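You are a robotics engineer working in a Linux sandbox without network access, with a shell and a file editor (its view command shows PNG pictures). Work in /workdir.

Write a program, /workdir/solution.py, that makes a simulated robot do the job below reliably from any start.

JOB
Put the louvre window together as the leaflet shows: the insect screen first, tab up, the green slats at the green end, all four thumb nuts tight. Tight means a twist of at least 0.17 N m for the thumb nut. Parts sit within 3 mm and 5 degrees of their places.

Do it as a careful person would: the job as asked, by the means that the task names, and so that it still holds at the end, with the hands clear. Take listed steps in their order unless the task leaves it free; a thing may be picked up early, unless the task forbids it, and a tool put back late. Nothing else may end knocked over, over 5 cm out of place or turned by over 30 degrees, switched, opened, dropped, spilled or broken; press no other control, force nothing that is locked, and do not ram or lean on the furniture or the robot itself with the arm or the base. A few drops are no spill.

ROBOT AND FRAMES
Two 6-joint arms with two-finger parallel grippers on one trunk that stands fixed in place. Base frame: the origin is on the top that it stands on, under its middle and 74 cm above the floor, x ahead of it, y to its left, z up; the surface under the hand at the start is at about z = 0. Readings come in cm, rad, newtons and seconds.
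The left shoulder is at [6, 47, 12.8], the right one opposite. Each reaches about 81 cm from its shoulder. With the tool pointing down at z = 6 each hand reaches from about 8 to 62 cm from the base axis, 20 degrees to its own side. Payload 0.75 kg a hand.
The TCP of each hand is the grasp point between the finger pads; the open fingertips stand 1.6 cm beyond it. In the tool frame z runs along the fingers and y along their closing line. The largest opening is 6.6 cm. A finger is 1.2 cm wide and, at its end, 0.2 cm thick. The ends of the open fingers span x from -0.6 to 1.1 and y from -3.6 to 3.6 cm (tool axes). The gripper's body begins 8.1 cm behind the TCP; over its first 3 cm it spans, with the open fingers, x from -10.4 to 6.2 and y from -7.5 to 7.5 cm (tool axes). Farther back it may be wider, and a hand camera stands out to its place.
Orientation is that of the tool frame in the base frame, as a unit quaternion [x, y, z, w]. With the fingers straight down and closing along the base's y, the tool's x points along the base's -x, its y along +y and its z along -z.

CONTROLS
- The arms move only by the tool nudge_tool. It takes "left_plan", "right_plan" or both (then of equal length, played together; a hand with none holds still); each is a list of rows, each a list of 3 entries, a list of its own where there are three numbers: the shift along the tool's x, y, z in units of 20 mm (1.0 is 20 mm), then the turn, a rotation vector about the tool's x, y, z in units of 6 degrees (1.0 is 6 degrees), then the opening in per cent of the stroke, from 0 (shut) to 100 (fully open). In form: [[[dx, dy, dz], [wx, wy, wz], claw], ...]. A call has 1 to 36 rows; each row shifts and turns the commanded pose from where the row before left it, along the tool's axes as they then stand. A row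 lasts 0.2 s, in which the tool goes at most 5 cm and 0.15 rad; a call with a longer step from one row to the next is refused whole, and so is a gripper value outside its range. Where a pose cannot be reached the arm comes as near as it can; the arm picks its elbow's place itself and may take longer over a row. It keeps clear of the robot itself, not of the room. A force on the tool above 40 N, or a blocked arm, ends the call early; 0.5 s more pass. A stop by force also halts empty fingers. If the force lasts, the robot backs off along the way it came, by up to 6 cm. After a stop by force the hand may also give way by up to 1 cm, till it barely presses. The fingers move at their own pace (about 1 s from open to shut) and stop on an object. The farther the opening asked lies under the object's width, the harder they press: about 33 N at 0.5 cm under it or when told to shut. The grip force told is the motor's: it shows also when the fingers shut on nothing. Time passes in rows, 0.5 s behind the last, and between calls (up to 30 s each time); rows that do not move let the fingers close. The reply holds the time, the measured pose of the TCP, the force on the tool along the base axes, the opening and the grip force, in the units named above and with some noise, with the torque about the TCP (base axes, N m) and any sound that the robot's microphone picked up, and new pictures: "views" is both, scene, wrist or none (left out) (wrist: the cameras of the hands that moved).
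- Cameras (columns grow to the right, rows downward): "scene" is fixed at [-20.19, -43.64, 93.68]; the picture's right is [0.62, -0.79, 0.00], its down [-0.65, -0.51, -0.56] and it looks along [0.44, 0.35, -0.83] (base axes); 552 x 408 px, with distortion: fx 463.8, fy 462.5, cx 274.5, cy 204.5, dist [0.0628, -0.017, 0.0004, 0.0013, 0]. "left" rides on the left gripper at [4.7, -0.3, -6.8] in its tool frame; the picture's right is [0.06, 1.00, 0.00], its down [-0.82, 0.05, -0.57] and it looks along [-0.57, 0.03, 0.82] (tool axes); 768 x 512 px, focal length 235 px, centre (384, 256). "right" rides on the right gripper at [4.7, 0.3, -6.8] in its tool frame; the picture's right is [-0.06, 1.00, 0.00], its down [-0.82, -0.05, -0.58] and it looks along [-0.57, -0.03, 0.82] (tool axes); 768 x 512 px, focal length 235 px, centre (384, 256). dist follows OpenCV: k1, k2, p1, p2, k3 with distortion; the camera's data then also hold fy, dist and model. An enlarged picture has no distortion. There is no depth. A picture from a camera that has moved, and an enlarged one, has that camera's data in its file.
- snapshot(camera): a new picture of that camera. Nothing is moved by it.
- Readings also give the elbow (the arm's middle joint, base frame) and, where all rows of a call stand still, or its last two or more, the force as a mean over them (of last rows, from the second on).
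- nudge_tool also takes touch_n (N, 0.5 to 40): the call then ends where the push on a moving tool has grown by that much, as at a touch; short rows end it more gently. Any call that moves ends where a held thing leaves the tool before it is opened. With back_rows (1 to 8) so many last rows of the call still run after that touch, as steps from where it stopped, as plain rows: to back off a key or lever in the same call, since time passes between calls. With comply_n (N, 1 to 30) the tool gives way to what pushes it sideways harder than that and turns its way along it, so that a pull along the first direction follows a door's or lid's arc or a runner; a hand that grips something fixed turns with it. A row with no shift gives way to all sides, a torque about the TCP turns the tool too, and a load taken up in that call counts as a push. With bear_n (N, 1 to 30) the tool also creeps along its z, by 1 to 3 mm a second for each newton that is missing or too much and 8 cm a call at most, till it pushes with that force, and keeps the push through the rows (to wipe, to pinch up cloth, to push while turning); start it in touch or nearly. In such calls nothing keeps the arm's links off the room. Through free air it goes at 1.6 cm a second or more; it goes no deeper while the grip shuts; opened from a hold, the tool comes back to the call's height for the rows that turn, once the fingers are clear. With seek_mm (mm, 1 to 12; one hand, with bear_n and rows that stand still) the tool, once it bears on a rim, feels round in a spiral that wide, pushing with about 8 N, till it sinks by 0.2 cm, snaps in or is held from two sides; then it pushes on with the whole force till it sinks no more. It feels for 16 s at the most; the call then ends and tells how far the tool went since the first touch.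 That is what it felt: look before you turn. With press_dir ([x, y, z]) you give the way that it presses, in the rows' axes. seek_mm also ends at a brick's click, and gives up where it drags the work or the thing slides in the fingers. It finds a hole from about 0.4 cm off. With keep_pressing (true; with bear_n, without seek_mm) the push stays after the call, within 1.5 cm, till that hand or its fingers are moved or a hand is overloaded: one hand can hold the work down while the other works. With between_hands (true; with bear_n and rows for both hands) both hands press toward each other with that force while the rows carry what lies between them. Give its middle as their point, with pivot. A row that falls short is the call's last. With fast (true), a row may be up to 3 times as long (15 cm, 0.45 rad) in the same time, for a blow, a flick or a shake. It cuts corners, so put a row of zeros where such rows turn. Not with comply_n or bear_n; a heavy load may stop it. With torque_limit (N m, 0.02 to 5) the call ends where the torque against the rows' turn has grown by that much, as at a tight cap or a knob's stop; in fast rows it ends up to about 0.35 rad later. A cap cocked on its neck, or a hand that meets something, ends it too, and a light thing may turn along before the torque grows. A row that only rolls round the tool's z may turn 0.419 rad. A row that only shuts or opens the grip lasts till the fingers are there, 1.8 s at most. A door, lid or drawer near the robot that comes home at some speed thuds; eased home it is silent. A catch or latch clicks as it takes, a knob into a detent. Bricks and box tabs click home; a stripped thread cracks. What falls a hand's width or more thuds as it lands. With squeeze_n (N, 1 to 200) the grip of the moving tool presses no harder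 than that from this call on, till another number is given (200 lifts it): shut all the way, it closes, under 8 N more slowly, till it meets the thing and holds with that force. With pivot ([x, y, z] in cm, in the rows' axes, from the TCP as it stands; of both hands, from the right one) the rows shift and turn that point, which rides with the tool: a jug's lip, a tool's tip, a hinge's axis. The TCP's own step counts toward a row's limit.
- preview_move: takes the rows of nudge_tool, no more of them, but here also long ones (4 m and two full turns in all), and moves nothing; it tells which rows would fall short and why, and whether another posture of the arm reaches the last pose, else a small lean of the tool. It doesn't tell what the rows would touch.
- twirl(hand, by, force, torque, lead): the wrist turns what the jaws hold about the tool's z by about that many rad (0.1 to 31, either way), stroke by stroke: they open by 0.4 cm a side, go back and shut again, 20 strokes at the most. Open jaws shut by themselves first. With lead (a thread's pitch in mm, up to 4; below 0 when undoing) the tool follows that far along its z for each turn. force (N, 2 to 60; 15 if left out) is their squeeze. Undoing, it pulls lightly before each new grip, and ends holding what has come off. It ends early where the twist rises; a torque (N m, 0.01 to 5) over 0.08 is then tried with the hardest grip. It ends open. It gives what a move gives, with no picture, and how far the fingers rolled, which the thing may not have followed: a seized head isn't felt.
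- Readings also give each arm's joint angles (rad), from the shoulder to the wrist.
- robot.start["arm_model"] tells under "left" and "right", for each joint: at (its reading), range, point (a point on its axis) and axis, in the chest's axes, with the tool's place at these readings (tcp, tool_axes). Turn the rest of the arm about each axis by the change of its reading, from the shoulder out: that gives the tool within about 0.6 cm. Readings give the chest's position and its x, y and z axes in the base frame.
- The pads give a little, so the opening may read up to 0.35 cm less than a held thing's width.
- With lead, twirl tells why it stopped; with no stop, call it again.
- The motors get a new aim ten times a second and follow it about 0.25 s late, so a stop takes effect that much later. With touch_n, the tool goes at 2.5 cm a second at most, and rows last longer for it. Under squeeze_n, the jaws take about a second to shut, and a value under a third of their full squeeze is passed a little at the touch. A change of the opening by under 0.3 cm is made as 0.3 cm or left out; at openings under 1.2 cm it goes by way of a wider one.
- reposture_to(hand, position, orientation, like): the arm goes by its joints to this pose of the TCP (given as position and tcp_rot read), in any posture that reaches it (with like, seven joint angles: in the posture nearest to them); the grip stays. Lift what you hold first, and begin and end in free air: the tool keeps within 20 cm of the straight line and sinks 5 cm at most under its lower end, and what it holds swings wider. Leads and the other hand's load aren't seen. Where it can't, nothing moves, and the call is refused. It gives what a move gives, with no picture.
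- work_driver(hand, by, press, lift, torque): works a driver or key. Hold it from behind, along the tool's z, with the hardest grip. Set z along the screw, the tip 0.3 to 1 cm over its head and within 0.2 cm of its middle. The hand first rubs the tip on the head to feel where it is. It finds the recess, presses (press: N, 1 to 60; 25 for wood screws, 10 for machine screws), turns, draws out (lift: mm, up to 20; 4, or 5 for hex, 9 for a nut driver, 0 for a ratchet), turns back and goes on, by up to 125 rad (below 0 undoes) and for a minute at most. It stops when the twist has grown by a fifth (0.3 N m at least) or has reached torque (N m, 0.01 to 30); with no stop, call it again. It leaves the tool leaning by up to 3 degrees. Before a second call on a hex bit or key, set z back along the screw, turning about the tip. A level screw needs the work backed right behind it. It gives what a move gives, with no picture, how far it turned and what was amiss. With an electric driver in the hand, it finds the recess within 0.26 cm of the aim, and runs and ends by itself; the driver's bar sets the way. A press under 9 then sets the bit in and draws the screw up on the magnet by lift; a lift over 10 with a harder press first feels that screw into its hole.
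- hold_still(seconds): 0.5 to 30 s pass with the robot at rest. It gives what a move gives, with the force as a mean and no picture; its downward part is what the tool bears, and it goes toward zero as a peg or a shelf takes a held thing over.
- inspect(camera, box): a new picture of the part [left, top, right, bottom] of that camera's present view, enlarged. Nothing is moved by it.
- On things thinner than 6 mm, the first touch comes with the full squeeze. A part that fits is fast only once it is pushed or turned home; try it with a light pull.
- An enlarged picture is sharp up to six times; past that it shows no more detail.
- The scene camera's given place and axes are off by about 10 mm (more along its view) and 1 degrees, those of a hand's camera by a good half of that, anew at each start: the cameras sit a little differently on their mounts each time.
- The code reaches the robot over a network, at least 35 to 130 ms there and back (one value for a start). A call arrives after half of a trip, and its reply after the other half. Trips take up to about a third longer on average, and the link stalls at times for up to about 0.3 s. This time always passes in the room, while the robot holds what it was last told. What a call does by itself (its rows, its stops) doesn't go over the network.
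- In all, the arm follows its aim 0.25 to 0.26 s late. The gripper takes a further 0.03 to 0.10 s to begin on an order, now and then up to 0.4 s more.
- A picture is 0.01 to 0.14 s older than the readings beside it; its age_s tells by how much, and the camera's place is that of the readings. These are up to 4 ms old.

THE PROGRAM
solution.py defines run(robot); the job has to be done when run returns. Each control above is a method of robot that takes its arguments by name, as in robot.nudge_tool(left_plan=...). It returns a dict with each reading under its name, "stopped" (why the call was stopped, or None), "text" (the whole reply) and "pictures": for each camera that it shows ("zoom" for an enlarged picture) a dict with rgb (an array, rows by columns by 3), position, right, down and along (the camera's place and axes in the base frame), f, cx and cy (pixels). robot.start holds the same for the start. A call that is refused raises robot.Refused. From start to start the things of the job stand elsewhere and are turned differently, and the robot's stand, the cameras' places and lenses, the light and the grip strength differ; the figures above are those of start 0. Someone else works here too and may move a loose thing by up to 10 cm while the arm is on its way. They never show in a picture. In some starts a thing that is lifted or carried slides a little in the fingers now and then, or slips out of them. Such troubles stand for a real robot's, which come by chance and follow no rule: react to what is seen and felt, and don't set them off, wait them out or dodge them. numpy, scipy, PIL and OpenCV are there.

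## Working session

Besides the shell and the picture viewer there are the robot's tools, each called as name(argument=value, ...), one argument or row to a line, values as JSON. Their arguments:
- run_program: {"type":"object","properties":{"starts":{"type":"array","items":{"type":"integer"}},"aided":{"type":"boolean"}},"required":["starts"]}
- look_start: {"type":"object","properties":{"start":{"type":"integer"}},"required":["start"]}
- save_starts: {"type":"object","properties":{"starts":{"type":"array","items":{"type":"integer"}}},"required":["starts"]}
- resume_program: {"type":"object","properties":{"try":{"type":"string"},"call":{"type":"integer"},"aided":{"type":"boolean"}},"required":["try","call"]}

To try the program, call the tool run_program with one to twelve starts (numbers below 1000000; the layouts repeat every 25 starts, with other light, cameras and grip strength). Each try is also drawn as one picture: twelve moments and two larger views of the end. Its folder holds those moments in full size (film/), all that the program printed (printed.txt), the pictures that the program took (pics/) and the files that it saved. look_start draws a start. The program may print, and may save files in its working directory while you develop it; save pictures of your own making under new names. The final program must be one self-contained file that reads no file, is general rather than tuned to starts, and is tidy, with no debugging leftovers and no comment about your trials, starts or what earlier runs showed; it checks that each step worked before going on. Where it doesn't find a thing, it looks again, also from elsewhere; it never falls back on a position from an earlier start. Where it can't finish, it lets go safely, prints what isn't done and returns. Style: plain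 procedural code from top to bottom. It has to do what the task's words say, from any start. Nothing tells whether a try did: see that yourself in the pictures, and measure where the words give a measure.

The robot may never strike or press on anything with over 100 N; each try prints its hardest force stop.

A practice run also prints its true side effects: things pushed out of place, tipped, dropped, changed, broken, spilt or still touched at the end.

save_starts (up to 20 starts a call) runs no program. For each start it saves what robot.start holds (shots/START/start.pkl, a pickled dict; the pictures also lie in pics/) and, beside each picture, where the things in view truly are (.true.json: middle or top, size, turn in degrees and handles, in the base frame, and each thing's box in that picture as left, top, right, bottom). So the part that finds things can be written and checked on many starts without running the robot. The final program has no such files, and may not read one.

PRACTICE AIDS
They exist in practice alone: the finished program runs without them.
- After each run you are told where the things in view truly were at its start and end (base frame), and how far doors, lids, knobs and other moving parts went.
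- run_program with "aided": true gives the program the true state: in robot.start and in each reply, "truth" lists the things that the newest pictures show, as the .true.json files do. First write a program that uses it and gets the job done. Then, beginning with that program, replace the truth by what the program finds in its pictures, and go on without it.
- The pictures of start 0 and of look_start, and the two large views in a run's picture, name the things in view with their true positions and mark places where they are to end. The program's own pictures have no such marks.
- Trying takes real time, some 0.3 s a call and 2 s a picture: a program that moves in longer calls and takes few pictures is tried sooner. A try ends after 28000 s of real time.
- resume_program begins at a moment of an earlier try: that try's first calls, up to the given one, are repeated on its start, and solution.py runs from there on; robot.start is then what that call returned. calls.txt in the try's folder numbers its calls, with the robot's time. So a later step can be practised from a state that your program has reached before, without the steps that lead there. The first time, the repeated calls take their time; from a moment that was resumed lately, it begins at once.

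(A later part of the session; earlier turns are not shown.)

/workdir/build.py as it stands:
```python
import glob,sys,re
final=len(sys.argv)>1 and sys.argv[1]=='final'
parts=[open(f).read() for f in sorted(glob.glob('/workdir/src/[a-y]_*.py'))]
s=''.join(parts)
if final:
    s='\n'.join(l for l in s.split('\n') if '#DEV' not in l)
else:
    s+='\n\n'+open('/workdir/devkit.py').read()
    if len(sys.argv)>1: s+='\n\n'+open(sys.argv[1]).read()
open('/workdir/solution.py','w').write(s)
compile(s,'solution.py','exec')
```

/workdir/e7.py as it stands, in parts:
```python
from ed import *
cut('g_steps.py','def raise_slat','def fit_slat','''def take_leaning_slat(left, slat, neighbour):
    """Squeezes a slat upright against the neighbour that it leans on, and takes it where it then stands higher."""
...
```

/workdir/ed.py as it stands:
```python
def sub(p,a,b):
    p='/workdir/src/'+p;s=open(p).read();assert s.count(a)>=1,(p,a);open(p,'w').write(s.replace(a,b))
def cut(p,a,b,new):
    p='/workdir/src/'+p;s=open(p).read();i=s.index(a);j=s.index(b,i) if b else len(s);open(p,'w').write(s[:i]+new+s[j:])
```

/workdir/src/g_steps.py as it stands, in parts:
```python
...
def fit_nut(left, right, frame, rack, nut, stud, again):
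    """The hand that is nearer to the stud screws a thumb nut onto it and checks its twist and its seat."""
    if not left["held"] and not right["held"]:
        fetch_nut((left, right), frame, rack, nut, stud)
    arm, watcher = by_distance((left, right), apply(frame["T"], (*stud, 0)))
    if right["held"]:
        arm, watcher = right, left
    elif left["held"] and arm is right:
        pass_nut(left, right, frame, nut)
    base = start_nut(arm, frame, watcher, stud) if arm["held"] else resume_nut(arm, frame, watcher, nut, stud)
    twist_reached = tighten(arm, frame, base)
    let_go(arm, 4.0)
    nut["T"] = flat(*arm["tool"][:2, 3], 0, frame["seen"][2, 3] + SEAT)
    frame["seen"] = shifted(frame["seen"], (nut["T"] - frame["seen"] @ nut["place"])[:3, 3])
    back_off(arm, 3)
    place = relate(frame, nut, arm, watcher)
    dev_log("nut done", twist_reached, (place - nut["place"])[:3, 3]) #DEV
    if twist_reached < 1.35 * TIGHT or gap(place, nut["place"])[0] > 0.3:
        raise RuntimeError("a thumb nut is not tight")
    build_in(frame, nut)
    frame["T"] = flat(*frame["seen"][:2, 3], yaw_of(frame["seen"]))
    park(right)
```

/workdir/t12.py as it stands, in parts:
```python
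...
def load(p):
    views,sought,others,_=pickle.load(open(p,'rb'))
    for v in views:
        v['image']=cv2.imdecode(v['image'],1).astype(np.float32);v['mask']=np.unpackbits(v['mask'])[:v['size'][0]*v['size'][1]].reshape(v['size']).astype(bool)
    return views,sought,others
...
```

run_program(
  starts=[175,176,177,179,181,182,184,186,187,188,191,199],
)

```text
start 175: the program ran to its end; ended at 1457 s after 696 calls; force stops 0; side effects: none; picture: runs/063_start175/film.png
truly, at the start (base frame, cm): louvre frame middle [33.8, -4.6, 4.4], turned -90.0 degrees; insect screen middle [32.8, -26.6, 1.0], turned -87.0 degrees; white slat middle [19.1, 20.6, 3.3], turned -93.0 degrees; white slat middle [27.5, 20.2, 3.3], turned -93.0 degrees; white slat middle [31.7, 20.0, 3.3], turned -93.0 degrees; white slat middle [40.1, 19.6, 3.3], turned -93.0 degrees; green slat middle [23.3, 20.4, 3.3], turned -93.0 degrees; green slat middle [35.9, 19.8, 3.3], turned -93.0 degrees; cover strip middle [33.5, -40.0, 1.6], turned -96.0 degrees; cover strip middle [32.9, -46.2, 1.6], turned -96.0 degrees; thumb nut middle [11.8, 23.3, 0.8], turned -134.0 degrees; thumb nut middle [38.9, 38.7, 0.8], turned -74.0 degrees; thumb nut middle [33.8, 36.3, 0.8], turned -80.0 degrees; thumb nut middle [50.6, 24.6, 0.8], turned -155.0 degrees; slat board middle [29.6, 20.1, 0.9], turned -93.0 degrees; leaflet middle [62.9, -14.0, 13.3], turned -93.0 degrees
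truly, at the end (base frame, cm): louvre frame middle [25.3, -5.9, 4.4], turned -180.0 degrees; insect screen middle [25.4, -6.0, 1.5], turned -180.0 degrees; white slat middle [25.4, -7.8, 4.8], turned 0.0 degrees; white slat middle [25.4, -3.9, 4.8], turned 0.0 degrees; white slat middle [25.4, 0.0, 4.8], turned 0.0 degrees; white slat middle [25.2, 3.9, 4.8], turned 0.0 degrees; green slat middle [25.4, -15.6, 4.8], turned 0.0 degrees; green slat middle [25.3, -11.7, 4.8], turned 0.0 degrees; cover strip middle [15.8, -5.8, 7.6], turned 0.0 degrees; cover strip middle [34.8, -5.8, 7.6], turned 0.0 degrees; thumb nut middle [15.8, 4.1, 8.8], turned 175.0 degrees; thumb nut middle [15.8, -15.9, 8.8], turned -167.0 degrees; thumb nut middle [34.8, 4.2, 8.8], turned -159.0 degrees; thumb nut middle [34.8, -15.8, 8.8], turned 115.0 degrees; strip rest middle [33.2, -43.1, 0.6], turned -96.0 degrees; corroded impeller middle [26.0, 48.0, 1.2], turned -70.0 degrees
The louvre window is together.

start 176: the program ran to its end; ended at 1512 s after 715 calls; force stops 0; side effects: none; picture: runs/063_start176/film.png
truly, at the start (base frame, cm): louvre frame middle [33.7, -9.2, 4.4], turned -89.0 degrees; insect screen middle [34.5, -31.8, 1.0], turned -81.0 degrees; white slat middle [23.2, 14.4, 3.3], turned -86.0 degrees; white slat middle [31.6, 15.1, 3.3], turned -86.0 degrees; white slat middle [35.8, 15.4, 3.3], turned -86.0 degrees; white slat middle [44.2, 16.0, 3.3], turned -86.0 degrees; green slat middle [27.4, 14.8, 3.3], turned -86.0 degrees; green slat middle [40.0, 15.7, 3.3], turned -86.0 degrees; cover strip middle [31.5, -46.7, 1.6], turned -93.0 degrees; cover strip middle [31.1, -52.9, 1.6], turned -93.0 degrees; thumb nut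 middle [13.2, 24.4, 0.8], turned 21.0 degrees; thumb nut middle [19.7, 30.6, 0.8], turned -66.0 degrees; thumb nut middle [35.1, 35.7, 0.8], turned -108.0 degrees; thumb nut middle [35.1, 30.8, 0.8], turned -73.0 degrees; slat board middle [33.7, 15.2, 0.9], turned -86.0 degrees; leaflet middle [65.6, -19.4, 13.3], turned -105.0 degrees
truly, at the end (base frame, cm): louvre frame middle [24.4, -11.7, 4.4], turned -180.0 degrees; insect screen middle [24.5, -11.8, 1.5], turned -180.0 degrees; white slat middle [24.4, -13.6, 4.8], turned 0.0 degrees; white slat middle [24.4, -9.7, 4.8], turned 0.0 degrees; white slat middle [24.3, -5.8, 4.8], turned 0.0 degrees; white slat middle [24.4, -1.9, 4.8], turned 0.0 degrees; green slat middle [24.4, -21.4, 4.8], turned 0.0 degrees; green slat middle [24.4, -17.5, 4.8], turned 0.0 degrees; cover strip middle [15.0, -11.6, 7.6], turned 0.0 degrees; cover strip middle [33.9, -11.5, 7.6], turned 1.0 degrees; thumb nut middle [14.8, -1.7, 8.8], turned -16.0 degrees; thumb nut middle [33.9, -21.6, 8.8], turned -122.0 degrees; thumb nut middle [14.9, -21.7, 8.8], turned 165.0 degrees; thumb nut middle [33.8, -1.6, 8.8], turned -125.0 degrees; cover nut middle [27.7, 57.3, 16.7], turned -90.0 degrees; corroded impeller middle [26.0, 43.0, 1.2], turned -70.0 degrees
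The louvre window is together.

start 177: the program ran to its end; ended at 1399 s after 672 calls; force stops 0; side effects: none; picture: runs/063_start177/film.png
truly, at the start (base frame, cm): louvre frame middle [34.0, -1.9, 4.4], turned -88.0 degrees; insect screen middle [26.7, -23.7, 1.0], turned -86.0 degrees; white slat middle [20.5, 21.5, 3.3], turned -90.0 degrees; white slat middle [28.9, 21.5, 3.3], turned -90.0 degrees; white slat middle [33.1, 21.5, 3.3], turned -90.0 degrees; white slat middle [41.5, 21.5, 3.3], turned -90.0 degrees; green slat middle [24.7, 21.5, 3.3], turned -90.0 degrees; green slat middle [37.3, 21.5, 3.3], turned -90.0 degrees; cover strip middle [39.1, -38.9, 1.6], turned -85.0 degrees; cover strip middle [39.6, -45.1, 1.6], turned -85.0 degrees; thumb nut middle [8.6, 23.8, 0.8], turned 42.0 degrees; thumb nut middle [24.5, 37.7, 0.8], turned -95.0 degrees; thumb nut middle [46.5, 32.4, 0.8], turned -130.0 degrees; thumb nut middle [39.1, 41.1, 0.8], turned 157.0 degrees; slat board middle [31.0, 21.5, 0.9], turned -90.0 degrees; leaflet middle [66.7, -12.9, 13.3], turned -91.0 degrees
truly, at the end (base frame, cm): louvre frame middle [24.1, -4.5, 4.4], turned -179.0 degrees; insect screen middle [24.3, -4.6, 1.5], turned -179.0 degrees; white slat middle [24.2, -6.4, 4.8], turned 1.0 degrees; white slat middle [24.0, -2.5, 4.8], turned 1.0 degrees; white slat middle [24.1, 1.4, 4.8], turned 1.0 degrees; white slat middle [23.9, 5.3, 4.8], turned 1.0 degrees; green slat middle [24.3, -14.2, 4.8], turned 1.0 degrees; green slat middle [24.2, -10.3, 4.8], turned 1.0 degrees; cover strip middle [33.5, -4.3, 7.6], turned 1.0 degrees; cover strip middle [14.7, -4.6, 7.6], turned 1.0 degrees; thumb nut middle [14.5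, 5.3, 8.8], turned 14.0 degrees; thumb nut middle [14.8, -14.7, 8.8], turned 179.0 degrees; thumb nut middle [33.8, -14.4, 8.8], turned 144.0 degrees; thumb nut middle [33.5, 5.6, 8.8], turned 52.0 degrees; corroded impeller middle [26.0, 48.0, 1.2], turned -70.0 degrees; slat board middle [30.8, 21.5, 0.9], turned -90.0 degrees
The louvre window is together.

start 179: the program ran to its end; ended at 1434 s after 696 calls; force stops 0; side effects: none; picture: runs/063_start179/film.png
truly, at the start (base frame, cm): louvre frame middle [31.8, -4.4, 4.4], turned -90.0 degrees; insect screen middle [35.0, -25.2, 1.0], turned -90.0 degrees; white slat middle [20.4, 20.0, 3.3], turned -85.0 degrees; white slat middle [28.7, 20.7, 3.3], turned -85.0 degrees; white slat middle [32.9, 21.1, 3.3], turned -85.0 degrees; white slat middle [41.3, 21.9, 3.3], turned -85.0 degrees; green slat middle [24.6, 20.3, 3.3], turned -85.0 degrees; green slat middle [37.1, 21.5, 3.3], turned -85.0 degrees; cover strip middle [35.5, -41.0, 1.6], turned -106.0 degrees; cover strip middle [33.8, -47.0, 1.6], turned -106.0 degrees; thumb nut middle [11.2, 29.4, 0.8], turned -10.0 degrees; thumb nut middle [18.6, 38.1, 0.8], turned 109.0 degrees; thumb nut middle [34.0, 37.1, 0.8], turned -100.0 degrees; thumb nut middle [42.9, 41.0, 0.8], turned 62.0 degrees; slat board middle [30.8, 20.9, 0.9], turned -85.0 degrees; leaflet middle [61.6, -11.3, 13.3], turned -98.0 degrees
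truly, at the end (base frame, cm): louvre frame middle [24.4, -5.8, 4.4], turned -178.0 degrees; insect screen middle [24.5, -5.8, 1.5], turned -178.0 degrees; white slat middle [24.4, -7.7, 4.8], turned 2.0 degrees; white slat middle [24.4, -3.8, 4.8], turned 2.0 degrees; white slat middle [24.3, 0.1, 4.8], turned 2.0 degrees; white slat middle [24.2, 4.0, 4.8], turned 2.0 degrees; green slat middle [24.6, -15.5, 4.8], turned 2.0 degrees; green slat middle [24.5, -11.6, 4.8], turned 2.0 degrees; cover strip middle [34.0, -5.4, 7.6], turned 2.0 degrees; cover strip middle [14.9, -6.0, 7.6], turned 2.0 degrees; thumb nut middle [14.6, 3.9, 8.8], turned -46.0 degrees; thumb nut middle [34.2, -15.5, 8.8], turned 86.0 degrees; thumb nut middle [33.6, 4.5, 8.8], turned -176.0 degrees; thumb nut middle [15.2, -16.1, 8.8], turned -35.0 degrees; corroded impeller middle [26.0, 48.0, 1.2], turned -70.0 degrees; strip rest middle [34.7, -44.0, 0.6], turned -106.0 degrees
The louvre window is together.

start 181: the program ran to its end; ended at 1470 s after 697 calls; force stops 0; side effects: none; picture: runs/063_start181/film.png
truly, at the start (base frame, cm): louvre frame middle [25.3, -4.4, 4.4], turned -89.0 degrees; insect screen middle [28.1, -25.7, 1.0], turned -90.0 degrees; white slat middle [15.5, 20.5, 3.3], turned -84.0 degrees; white slat middle [23.9, 21.3, 3.3], turned -84.0 degrees; white slat middle [28.0, 21.7, 3.3], turned -84.0 degrees; white slat middle [36.4, 22.5, 3.3], turned -84.0 degrees; green slat middle [19.7, 20.9, 3.3], turned -84.0 degrees; green slat middle [32.2, 22.1, 3.3], turned -84.0 degrees; cover strip middle [33.0, -41.3, 1.6], turned -94.0 degrees; cover strip middle [32.6, -47.5, 1.6], turned -94.0 degrees; thumb nut middle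 [24.9, 40.5, 0.8], turned 141.0 degrees; thumb nut middle [12.3, 36.5, 0.8], turned -117.0 degrees; thumb nut middle [28.4, 35.6, 0.8], turned -102.0 degrees; thumb nut middle [53.2, 24.1, 0.8], turned -161.0 degrees; leaflet middle [54.6, -10.6, 13.3], turned -91.0 degrees; slat board middle [26.0, 21.5, 0.9], turned -84.0 degrees
truly, at the end (base frame, cm): louvre frame middle [24.8, -4.4, 4.4], turned -174.0 degrees; insect screen middle [24.9, -4.2, 1.5], turned -174.0 degrees; white slat middle [25.1, -6.2, 4.8], turned 6.0 degrees; white slat middle [24.6, -2.4, 4.8], turned 6.0 degrees; white slat middle [24.2, 1.5, 4.8], turned 6.0 degrees; white slat middle [23.8, 5.4, 4.8], turned 6.0 degrees; green slat middle [25.8, -14.0, 4.8], turned 6.0 degrees; green slat middle [25.3, -10.1, 4.8], turned 6.0 degrees; cover strip middle [34.2, -3.4, 7.6], turned 6.0 degrees; cover strip middle [15.3, -5.3, 7.6], turned 6.0 degrees; thumb nut middle [16.4, -15.3, 8.8], turned 60.0 degrees; thumb nut middle [35.3, -13.3, 8.8], turned -102.0 degrees; thumb nut middle [33.2, 6.6, 8.8], turned -160.0 degrees; thumb nut middle [14.3, 4.6, 8.8], turned 118.0 degrees; corroded impeller middle [21.0, 48.0, 1.2], turned -70.0 degrees; strip rest middle [32.8, -44.4, 0.6], turned -94.0 degrees
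The louvre window is together.

start 182: the program ran to its end; ended at 1422 s after 710 calls; force stops 0; side effects: none; picture: runs/063_start182/film.png
truly, at the start (base frame, cm): louvre frame middle [36.5, -4.0, 4.4], turned -88.0 degrees; insect screen middle [36.7, -26.2, 1.0], turned -93.0 degrees; white slat middle [20.5, 19.4, 3.3], turned -88.0 degrees; white slat middle [28.9, 19.7, 3.3], turned -88.0 degrees; white slat middle [33.1, 19.8, 3.3], turned -88.0 degrees; white slat middle [41.5, 20.0, 3.3], turned -88.0 degrees; green slat middle [24.7, 19.6, 3.3], turned -88.0 degrees; green slat middle [37.3, 19.9, 3.3], turned -88.0 degrees; cover strip middle [36.6, -42.9, 1.6], turned -85.0 degrees; cover strip middle [37.1, -49.1, 1.6], turned -85.0 degrees; thumb nut middle [16.1, 37.2, 0.8], turned 38.0 degrees; thumb nut middle [24.5, 33.7, 0.8], turned -82.0 degrees; thumb nut middle [34.8, 38.8, 0.8], turned -96.0 degrees; thumb nut middle [53.1, 30.5, 0.8], turned -53.0 degrees; slat board middle [31.0, 19.7, 0.9], turned -88.0 degrees; leaflet middle [65.0, -14.7, 13.3], turned -86.0 degrees
truly, at the end (base frame, cm): louvre frame middle [24.1, -5.9, 4.4], turned -172.0 degrees; insect screen middle [24.2, -6.0, 1.5], turned -173.0 degrees; white slat middle [24.4, -7.8, 4.8], turned 8.0 degrees; white slat middle [23.9, -3.9, 4.8], turned 8.0 degrees; white slat middle [23.4, -0.1, 4.8], turned 8.0 degrees; white slat middle [22.8, 3.8, 4.8], turned 8.0 degrees; green slat middle [25.4, -15.5, 4.8], turned 8.0 degrees; green slat middle [24.9, -11.7, 4.8], turned 8.0 degrees; cover strip middle [33.5, -4.6, 7.6], turned 8.0 degrees; cover strip middle [14.7, -7.1, 7.6], turned 8.0 degrees; thumb nut middle [13.4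, 2.7, 8.8], turned 34.0 degrees; thumb nut middle [16.1, -17.1, 8.8], turned -151.0 degrees; thumb nut middle [32.2, 5.3, 8.8], turned -177.0 degrees; corroded impeller middle [26.0, 48.0, 1.2], turned -70.0 degrees; strip rest middle [36.8, -46.0, 0.6], turned -85.0 degrees; slat board middle [31.0, 19.7, 0.9], turned -88.0 degrees
The louvre window is together.

start 184: the program ran to its end; ended at 1496 s after 713 calls; force stops 0; side effects: none; picture: runs/063_start184/film.png
truly, at the start (base frame, cm): louvre frame middle [36.6, -3.6, 4.4], turned -93.0 degrees; insect screen middle [38.8, -25.4, 1.0], turned -89.0 degrees; white slat middle [26.3, 21.8, 3.3], turned -95.0 degrees; white slat middle [34.7, 21.1, 3.3], turned -95.0 degrees; white slat middle [38.8, 20.8, 3.3], turned -95.0 degrees; white slat middle [47.2, 20.1, 3.3], turned -95.0 degrees; green slat middle [30.5, 21.5, 3.3], turned -95.0 degrees; green slat middle [43.0, 20.5, 3.3], turned -95.0 degrees; cover strip middle [36.3, -39.8, 1.6], turned -79.0 degrees; cover strip middle [37.5, -45.9, 1.6], turned -79.0 degrees; thumb nut middle [17.4, 26.0, 0.8], turned -122.0 degrees; thumb nut middle [19.9, 32.0, 0.8], turned -101.0 degrees; thumb nut middle [22.7, 38.6, 0.8], turned -128.0 degrees; thumb nut middle [33.9, 38.1, 0.8], turned 160.0 degrees; slat board middle [36.7, 21.0, 0.9], turned -95.0 degrees; leaflet middle [66.3, -13.4, 13.3], turned -85.0 degrees
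truly, at the end (base frame, cm): louvre frame middle [24.2, -6.0, 4.4], turned 177.0 degrees; insect screen middle [24.3, -6.2, 1.5], turned 177.0 degrees; white slat middle [24.0, -7.9, 4.8], turned -3.0 degrees; white slat middle [24.3, -4.0, 4.8], turned -3.0 degrees; white slat middle [24.5, -0.1, 4.8], turned -3.0 degrees; white slat middle [24.6, 3.8, 4.8], turned -3.0 degrees; green slat middle [23.8, -15.7, 4.8], turned -3.0 degrees; green slat middle [23.8, -11.8, 4.8], turned -3.0 degrees; cover strip middle [33.6, -6.4, 7.6], turned -3.0 degrees; cover strip middle [14.7, -5.5, 7.6], turned -3.0 degrees; thumb nut middle [15.1, 4.4, 8.8], turned 173.0 degrees; thumb nut middle [33.2, -16.4, 8.8], turned -172.0 degrees; thumb nut middle [14.2, -15.6, 8.8], turned 173.0 degrees; thumb nut middle [34.1, 3.5, 8.8], turned 65.0 degrees; corroded impeller middle [26.0, 48.0, 1.2], turned -70.0 degrees; strip rest middle [36.9, -42.8, 0.6], turned -79.0 degrees
The louvre window is together.

start 186: the program ran to its end; ended at 1431 s after 698 calls; force stops 0; side effects: none; picture: runs/063_start186/film.png
truly, at the start (base frame, cm): louvre frame middle [28.4, -2.8, 4.4], turned -83.0 degrees; insect screen middle [28.1, -28.1, 1.0], turned -91.0 degrees; white slat middle [15.9, 22.2, 3.3], turned -93.0 degrees; white slat middle [24.2, 21.8, 3.3], turned -93.0 degrees; white slat middle [28.4, 21.5, 3.3], turned -93.0 degrees; white slat middle [36.8, 21.1, 3.3], turned -93.0 degrees; green slat middle [20.0, 22.0, 3.3], turned -93.0 degrees; green slat middle [32.6, 21.3, 3.3], turned -93.0 degrees; cover strip middle [33.6, -41.7, 1.6], turned -81.0 degrees; cover strip middle [34.6, -47.8, 1.6], turned -81.0 degrees; thumb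 nut middle [1.4, 26.8, 0.8], turned 87.0 degrees; thumb nut middle [19.0, 39.1, 0.8], turned -125.0 degrees; thumb nut middle [39.5, 35.9, 0.8], turned -125.0 degrees; thumb nut middle [46.1, 30.3, 0.8], turned 65.0 degrees; slat board middle [26.3, 21.6, 0.9], turned -93.0 degrees; leaflet middle [57.1, -14.3, 13.3], turned -83.0 degrees
truly, at the end (base frame, cm): louvre frame middle [24.5, -4.3, 4.4], turned -174.0 degrees; insect screen middle [24.6, -4.5, 1.5], turned -174.0 degrees; white slat middle [24.7, -6.2, 4.8], turned 6.0 degrees; white slat middle [24.2, -2.4, 4.8], turned 6.0 degrees; white slat middle [23.9, 1.5, 4.8], turned 6.0 degrees; white slat middle [23.5, 5.4, 4.8], turned 6.0 degrees; green slat middle [25.4, -14.0, 4.8], turned 6.0 degrees; green slat middle [25.1, -10.1, 4.8], turned 6.0 degrees; cover strip middle [33.9, -3.3, 7.6], turned 6.0 degrees; cover strip middle [15.0, -5.2, 7.6], turned 6.0 degrees; thumb nut middle [14.0, 4.7, 8.8], turned 89.0 degrees; thumb nut middle [16.0, -15.2, 8.8], turned -142.0 degrees; thumb nut middle [32.9, 6.6, 8.8], turned 150.0 degrees; thumb nut middle [34.9, -13.3, 8.8], turned -30.0 degrees; corroded impeller middle [21.0, 48.0, 1.2], turned -70.0 degrees; slat board middle [26.2, 21.7, 0.9], turned -93.0 degrees
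The louvre window is together.

start 187: the program ran to its end; ended at 1448 s after 706 calls; force stops 0; side effects: none; picture: runs/063_start187/film.png
truly, at the start (base frame, cm): louvre frame middle [31.9, -2.1, 4.4], turned -94.0 degrees; insect screen middle [30.6, -25.1, 1.0], turned -90.0 degrees; white slat middle [20.6, 21.4, 3.3], turned -86.0 degrees; white slat middle [29.0, 22.0, 3.3], turned -86.0 degrees; white slat middle [33.1, 22.2, 3.3], turned -86.0 degrees; white slat middle [41.5, 22.8, 3.3], turned -86.0 degrees; green slat middle [24.8, 21.7, 3.3], turned -86.0 degrees; green slat middle [37.3, 22.5, 3.3], turned -86.0 degrees; cover strip middle [36.3, -39.9, 1.6], turned -81.0 degrees; cover strip middle [37.2, -46.0, 1.6], turned -81.0 degrees; thumb nut middle [12.3, 33.6, 0.8], turned -148.0 degrees; thumb nut middle [21.9, 38.0, 0.8], turned -71.0 degrees; thumb nut middle [36.0, 37.1, 0.8], turned -112.0 degrees; thumb nut middle [48.8, 23.7, 0.8], turned 146.0 degrees; slat board middle [31.0, 22.1, 0.9], turned -86.0 degrees; leaflet middle [65.4, -13.7, 13.3], turned -102.0 degrees
truly, at the end (base frame, cm): louvre frame middle [25.2, -4.4, 4.4], turned -177.0 degrees; insect screen middle [25.3, -4.4, 1.5], turned -177.0 degrees; white slat middle [25.3, -6.3, 4.8], turned 3.0 degrees; white slat middle [25.1, -2.4, 4.8], turned 3.0 degrees; white slat middle [25.0, 1.5, 4.8], turned 3.0 degrees; white slat middle [24.7, 5.4, 4.8], turned 3.0 degrees; green slat middle [25.8, -14.1, 4.8], turned 3.0 degrees; green slat middle [25.6, -10.2, 4.8], turned 3.0 degrees; cover strip middle [34.7, -3.8, 7.6], turned 3.0 degrees; cover strip middle [15.8, -4.7, 7.6], turned 3.0 degrees; thumb nut middle [15.2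, 5.1, 8.8], turned -156.0 degrees; thumb nut middle [16.2, -14.8, 8.8], turned -148.0 degrees; thumb nut middle [34.2, 6.1, 8.8], turned 162.0 degrees; thumb nut middle [35.2, -13.9, 8.8], turned 70.0 degrees; corroded impeller middle [26.0, 48.0, 1.2], turned -70.0 degrees; strip rest middle [36.8, -42.9, 0.6], turned -81.0 degrees
The louvre window is together.

start 188: the program ran to its end; ended at 1353 s after 657 calls; force stops 0; side effects: none; picture: runs/063_start188/film.png
truly, at the start (base frame, cm): louvre frame middle [27.4, -7.3, 4.4], turned 102.0 degrees; insect screen middle [35.0, -30.2, 1.0], turned -90.0 degrees; white slat middle [21.4, 19.8, 3.3], turned -94.0 degrees; white slat middle [29.8, 19.3, 3.3], turned -94.0 degrees; white slat middle [34.0, 19.0, 3.3], turned -94.0 degrees; white slat middle [42.4, 18.5, 3.3], turned -94.0 degrees; green slat middle [25.6, 19.6, 3.3], turned -94.0 degrees; green slat middle [38.2, 18.8, 3.3], turned -94.0 degrees; cover strip middle [34.4, -42.3, 1.6], turned -93.0 degrees; cover strip middle [34.1, -48.5, 1.6], turned -93.0 degrees; thumb nut middle [1.5, 21.7, 0.8], turned -9.0 degrees; thumb nut middle [28.6, 33.9, 0.8], turned -55.0 degrees; thumb nut middle [35.3, 34.7, 0.8], turned 136.0 degrees; thumb nut middle [43.3, 38.7, 0.8], turned -33.0 degrees; slat board middle [31.9, 19.2, 0.9], turned -94.0 degrees; corroded impeller middle [26.0, 43.0, 1.2], turned -70.0 degrees
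truly, at the end (base frame, cm): louvre frame middle [25.6, -6.7, 4.4], turned 177.0 degrees; insect screen middle [25.5, -6.6, 1.5], turned -3.0 degrees; white slat middle [25.6, -8.6, 4.8], turned -3.0 degrees; white slat middle [25.6, -4.7, 4.8], turned -3.0 degrees; white slat middle [26.0, -0.8, 4.8], turned -3.0 degrees; white slat middle [26.2, 3.1, 4.8], turned -3.0 degrees; green slat middle [25.1, -16.4, 4.8], turned -3.0 degrees; green slat middle [25.3, -12.5, 4.8], turned -3.0 degrees; cover strip middle [35.0, -7.1, 7.6], turned -3.0 degrees; cover strip middle [16.2, -6.2, 7.6], turned -3.0 degrees; thumb nut middle [16.6, 3.8, 8.8], turned -27.0 degrees; thumb nut middle [15.6, -16.2, 8.8], turned -128.0 degrees; thumb nut middle [35.6, 2.8, 8.8], turned 55.0 degrees; thumb nut middle [34.6, -17.2, 8.8], turned -138.0 degrees; cover nut middle [27.7, 57.3, 16.7], turned -90.0 degrees; corroded impeller middle [26.0, 43.0, 1.2], turned -70.0 degrees
The louvre window is together.

start 191: the program ran to its end; ended at 1427 s after 694 calls; force stops 0; side effects: none; picture: runs/063_start191/film.png
truly, at the start (base frame, cm): louvre frame middle [33.2, -3.2, 4.4], turned -91.0 degrees; insect screen middle [38.1, -28.4, 1.0], turned -89.0 degrees; white slat middle [26.7, 20.7, 3.3], turned -89.0 degrees; white slat middle [35.1, 20.8, 3.3], turned -89.0 degrees; white slat middle [39.3, 20.9, 3.3], turned -89.0 degrees; white slat middle [47.7, 21.0, 3.3], turned -89.0 degrees; green slat middle [30.9, 20.8, 3.3], turned -89.0 degrees; green slat middle [43.5, 20.9, 3.3], turned -89.0 degrees; cover strip middle [36.7, -41.9, 1.6], turned -82.0 degrees; cover strip middle [37.5, -48.0, 1.6], turned -82.0 degrees; thumb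 nut middle [18.6, 38.1, 0.8], turned 83.0 degrees; thumb nut middle [29.1, 33.9, 0.8], turned -79.0 degrees; thumb nut middle [36.0, 40.5, 0.8], turned -105.0 degrees; thumb nut middle [37.1, 35.4, 0.8], turned -59.0 degrees; slat board middle [37.2, 20.9, 0.9], turned -89.0 degrees; leaflet middle [63.5, -19.7, 13.3], turned -93.0 degrees
truly, at the end (base frame, cm): louvre frame middle [25.2, -5.3, 4.4], turned 180.0 degrees; insect screen middle [25.3, -5.5, 1.5], turned 180.0 degrees; white slat middle [25.3, -7.2, 4.8], turned 0.0 degrees; white slat middle [25.3, -3.3, 4.8], turned 0.0 degrees; white slat middle [25.2, 0.6, 4.8], turned 0.0 degrees; white slat middle [25.3, 4.5, 4.8], turned 0.0 degrees; green slat middle [25.1, -15.0, 4.8], turned 0.0 degrees; green slat middle [25.2, -11.1, 4.8], turned 0.0 degrees; cover strip middle [34.7, -5.3, 7.6], turned 0.0 degrees; cover strip middle [15.7, -5.2, 7.6], turned 0.0 degrees; thumb nut middle [15.7, 4.7, 8.8], turned 54.0 degrees; thumb nut middle [34.7, -15.4, 8.8], turned -115.0 degrees; thumb nut middle [15.7, -15.3, 8.8], turned 148.0 degrees; thumb nut middle [34.7, 4.6, 8.8], turned -129.0 degrees; corroded impeller middle [26.0, 48.0, 1.2], turned -70.0 degrees; strip rest middle [37.1, -45.0, 0.6], turned -82.0 degrees
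The louvre window is together.

start 199: the program ran to its end; ended at 1491 s after 699 calls; force stops 0; side effects: none; picture: runs/063_start199/film.png
truly, at the start (base frame, cm): louvre frame middle [30.1, -7.9, 4.4], turned -90.0 degrees; insect screen middle [31.7, -32.2, 1.0], turned -86.0 degrees; white slat middle [21.6, 15.1, 3.3], turned -87.0 degrees; white slat middle [30.0, 15.5, 3.3], turned -87.0 degrees; white slat middle [34.2, 15.8, 3.3], turned -87.0 degrees; white slat middle [42.6, 16.2, 3.3], turned -87.0 degrees; green slat middle [25.8, 15.3, 3.3], turned -87.0 degrees; green slat middle [38.4, 16.0, 3.3], turned -87.0 degrees; cover strip middle [36.8, -45.9, 1.6], turned -93.0 degrees; cover strip middle [36.4, -52.1, 1.6], turned -93.0 degrees; thumb nut middle [16.1, 30.3, 0.8], turned -78.0 degrees; thumb nut middle [20.9, 34.1, 0.8], turned -85.0 degrees; thumb nut middle [40.2, 32.8, 0.8], turned -102.0 degrees; thumb nut middle [49.7, 39.0, 0.8], turned -168.0 degrees; slat board middle [32.1, 15.7, 0.9], turned -87.0 degrees; corroded impeller middle [26.0, 43.0, 1.2], turned -70.0 degrees
truly, at the end (base frame, cm): louvre frame middle [24.9, -11.4, 4.4], turned 178.0 degrees; insect screen middle [25.1, -11.4, 1.5], turned 178.0 degrees; white slat middle [24.8, -13.3, 4.8], turned -2.0 degrees; white slat middle [24.9, -9.4, 4.8], turned -2.0 degrees; white slat middle [25.1, -5.5, 4.8], turned -2.0 degrees; white slat middle [25.3, -1.6, 4.8], turned -2.0 degrees; green slat middle [24.5, -21.1, 4.8], turned -2.0 degrees; green slat middle [24.7, -17.2, 4.8], turned -2.0 degrees; cover strip middle [34.4, -11.7, 7.6], turned -2.0 degrees; cover strip middle [15.5, -11.0, 7.6], turned -2.0 degrees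; thumb nut middle [34.0, -21.8, 8.8], turned -137.0 degrees; thumb nut middle [15.0, -21.0, 8.8], turned -158.0 degrees; thumb nut middle [34.8, -1.8, 8.8], turned 170.0 degrees; thumb nut middle [15.8, -1.1, 8.8], turned 85.0 degrees; corroded impeller middle [26.0, 43.0, 1.2], turned -70.0 degrees; cover nut middle [19.6, 62.0, 16.7], turned -90.0 degrees
The louvre window is together.
```

```bash
cd /workdir; grep -h "NOTE retry" runs/04[0-9]*/log.txt runs/05[4-9]*/log.txt runs/06[12]*/log.txt | sed 's/.*NOTE retry//' | sed 's/\[.*//' | sort | uniq -c | sort -rn; ls runs/063_start182/pics | tail -30 | grep png | tr '\n' ' '; cat runs/063_start182/printed.txt; tail -3 runs/063_start182/calls.txt | cut -c1-200
```

```text
     70  dropped
     17  the nut is no longer where it was
     17  the left hand was stopped on its way
     12  the slat could not be gripped
     11  a thumb nut was not found
     10  the right hand was stopped on its way
      9  the frame could not be turned
      6  the slat is no longer where it was
      6  the screen does not go into the frame
      5  the slat was not found
      4  the slat slipped out of the fingers
      4  the rack was not found
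      4  the left hand cannot reach 
      4  the frame was not found
      3  the strip was not found
      3  the screen is no longer where it was
      3  the nut is not where it should be
      2  the screen slipped out of the fingers
      2  test
      1  the strip slipped out of the fingers
      1  the slat is not where it should be
      1  the nut slipped out of the fingers
      1  the left hand has no way to 
      1  a slat had fallen over
666_left.png 670_left.png 673_left.png 676_left.png 679_left.png 692_left.png 695_left.png 698_left.png 702_left.png 710_left.png 710_right.png 715_left.png 715_right.png 765_left.png 765_right.png The louvre window is together.
708 1415.2 s reposture_to
709 1421.5 s nudge_tool
710 1422.3 s reposture_to
```

View /workdir/runs/063_start182/film.png

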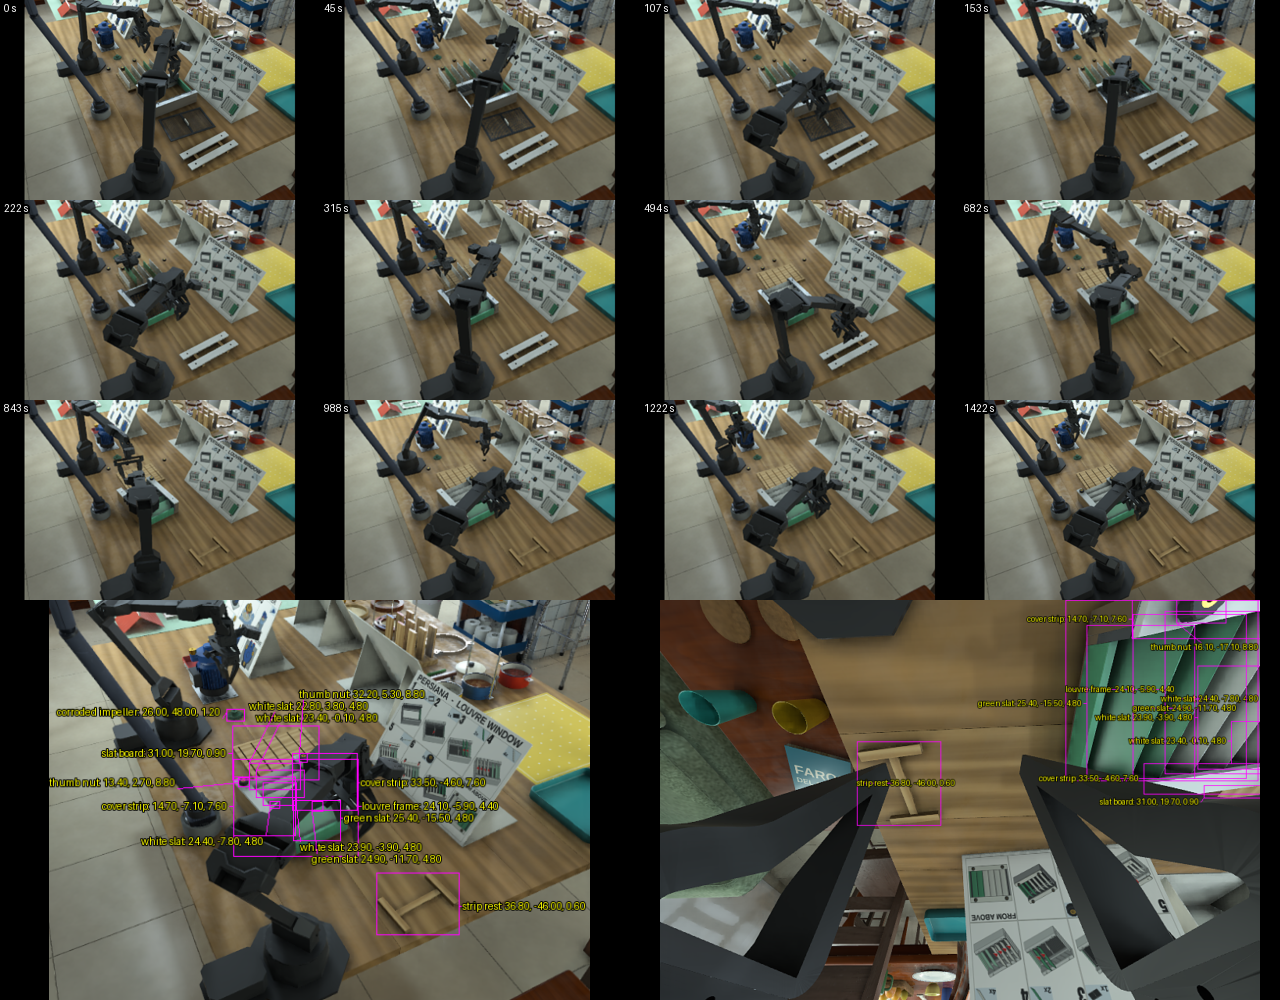

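```bash
cd /workdir && cat > last.py <<'E'
import sys,glob,cv2,numpy as np
ims=[]
for d in sys.argv[1:]:
    p=sorted(glob.glob(f'runs/{d}/pics/*_right.png'),key=lambda s:int(s.split('/')[-1].split('_')[0]))[-1]
    im=cv2.imread(p)[::-1,::-1][170:,134:634].copy();im=(255*(im/255)**0.75).astype(np.uint8)
    cv2.putText(im,d,(5,20),0,0.6,(0,255,255),2);ims.append(im)
while len(ims)%3 and len(ims)>3: ims.append(ims[0]*0)
cv2.imwrite('v/last.jpg',np.vstack([np.hstack(ims[i:i+3]) for i in range(0,len(ims),3)]))
E
python3 last.py 063_start182 062_start151
```

```text
(no output)
```

View /workdir/v/last.jpg

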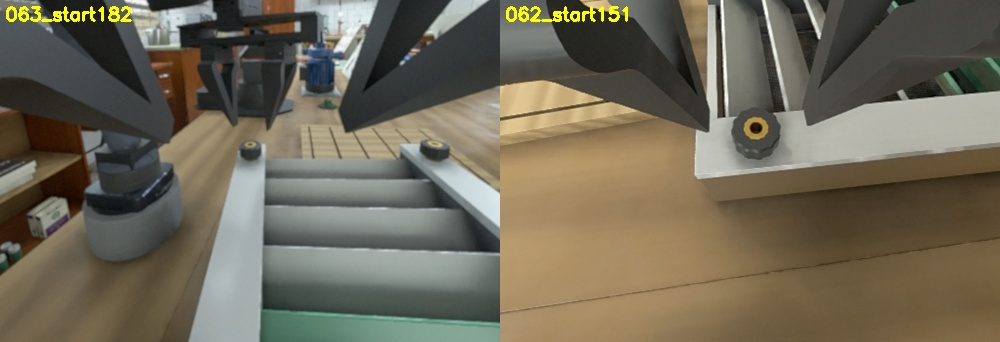

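```bash
cd /workdir && python3 - <<'E'
from ed import *
sub('g_steps.py','''        raise RuntimeError("a thumb nut is not tight")
''','''        raise RuntimeError("a thumb nut is not tight")
    print(f"A thumb nut is tight, at {twist_reached:.2f} N m.")
''')
E
python3 build.py final
cat > last.py <<'E'
import sys,glob,cv2,json,numpy as np
rows=[]
for d in sys.argv[1:]:
    ps=sorted((int(p.split('/')[-1].split('_')[0]),p) for p in glob.glob(f'runs/{d}/pics/*.png') if 'scene' not in p)
    idx=sorted({i for i,_ in ps});done=[b for a,b in zip(idx,idx[1:]) if b-a>28 and sum(i==b for i,_ in ps)==2][-4:]
    row=[]
    for b in done:
        p=min((p for i,p in ps if i==b),key=lambda p:-abs(json.load(open(p[:-4]+'.json'))['along'][2]))
        im=cv2.imread(p)[::-1,::-1][230:410,264:504].copy();im=(255*(im/255)**0.75).astype(np.uint8)
        cv2.putText(im,f'{d} {b}',(5,15),0,0.45,(0,255,255),1);row.append(im)
    rows.append(np.hstack(row+[row[0]*0]*(4-len(row))))
cv2.imwrite('v/last.jpg',np.vstack(rows))
E
python3 last.py 063_start182 062_start151
```

```text
(no output)
```

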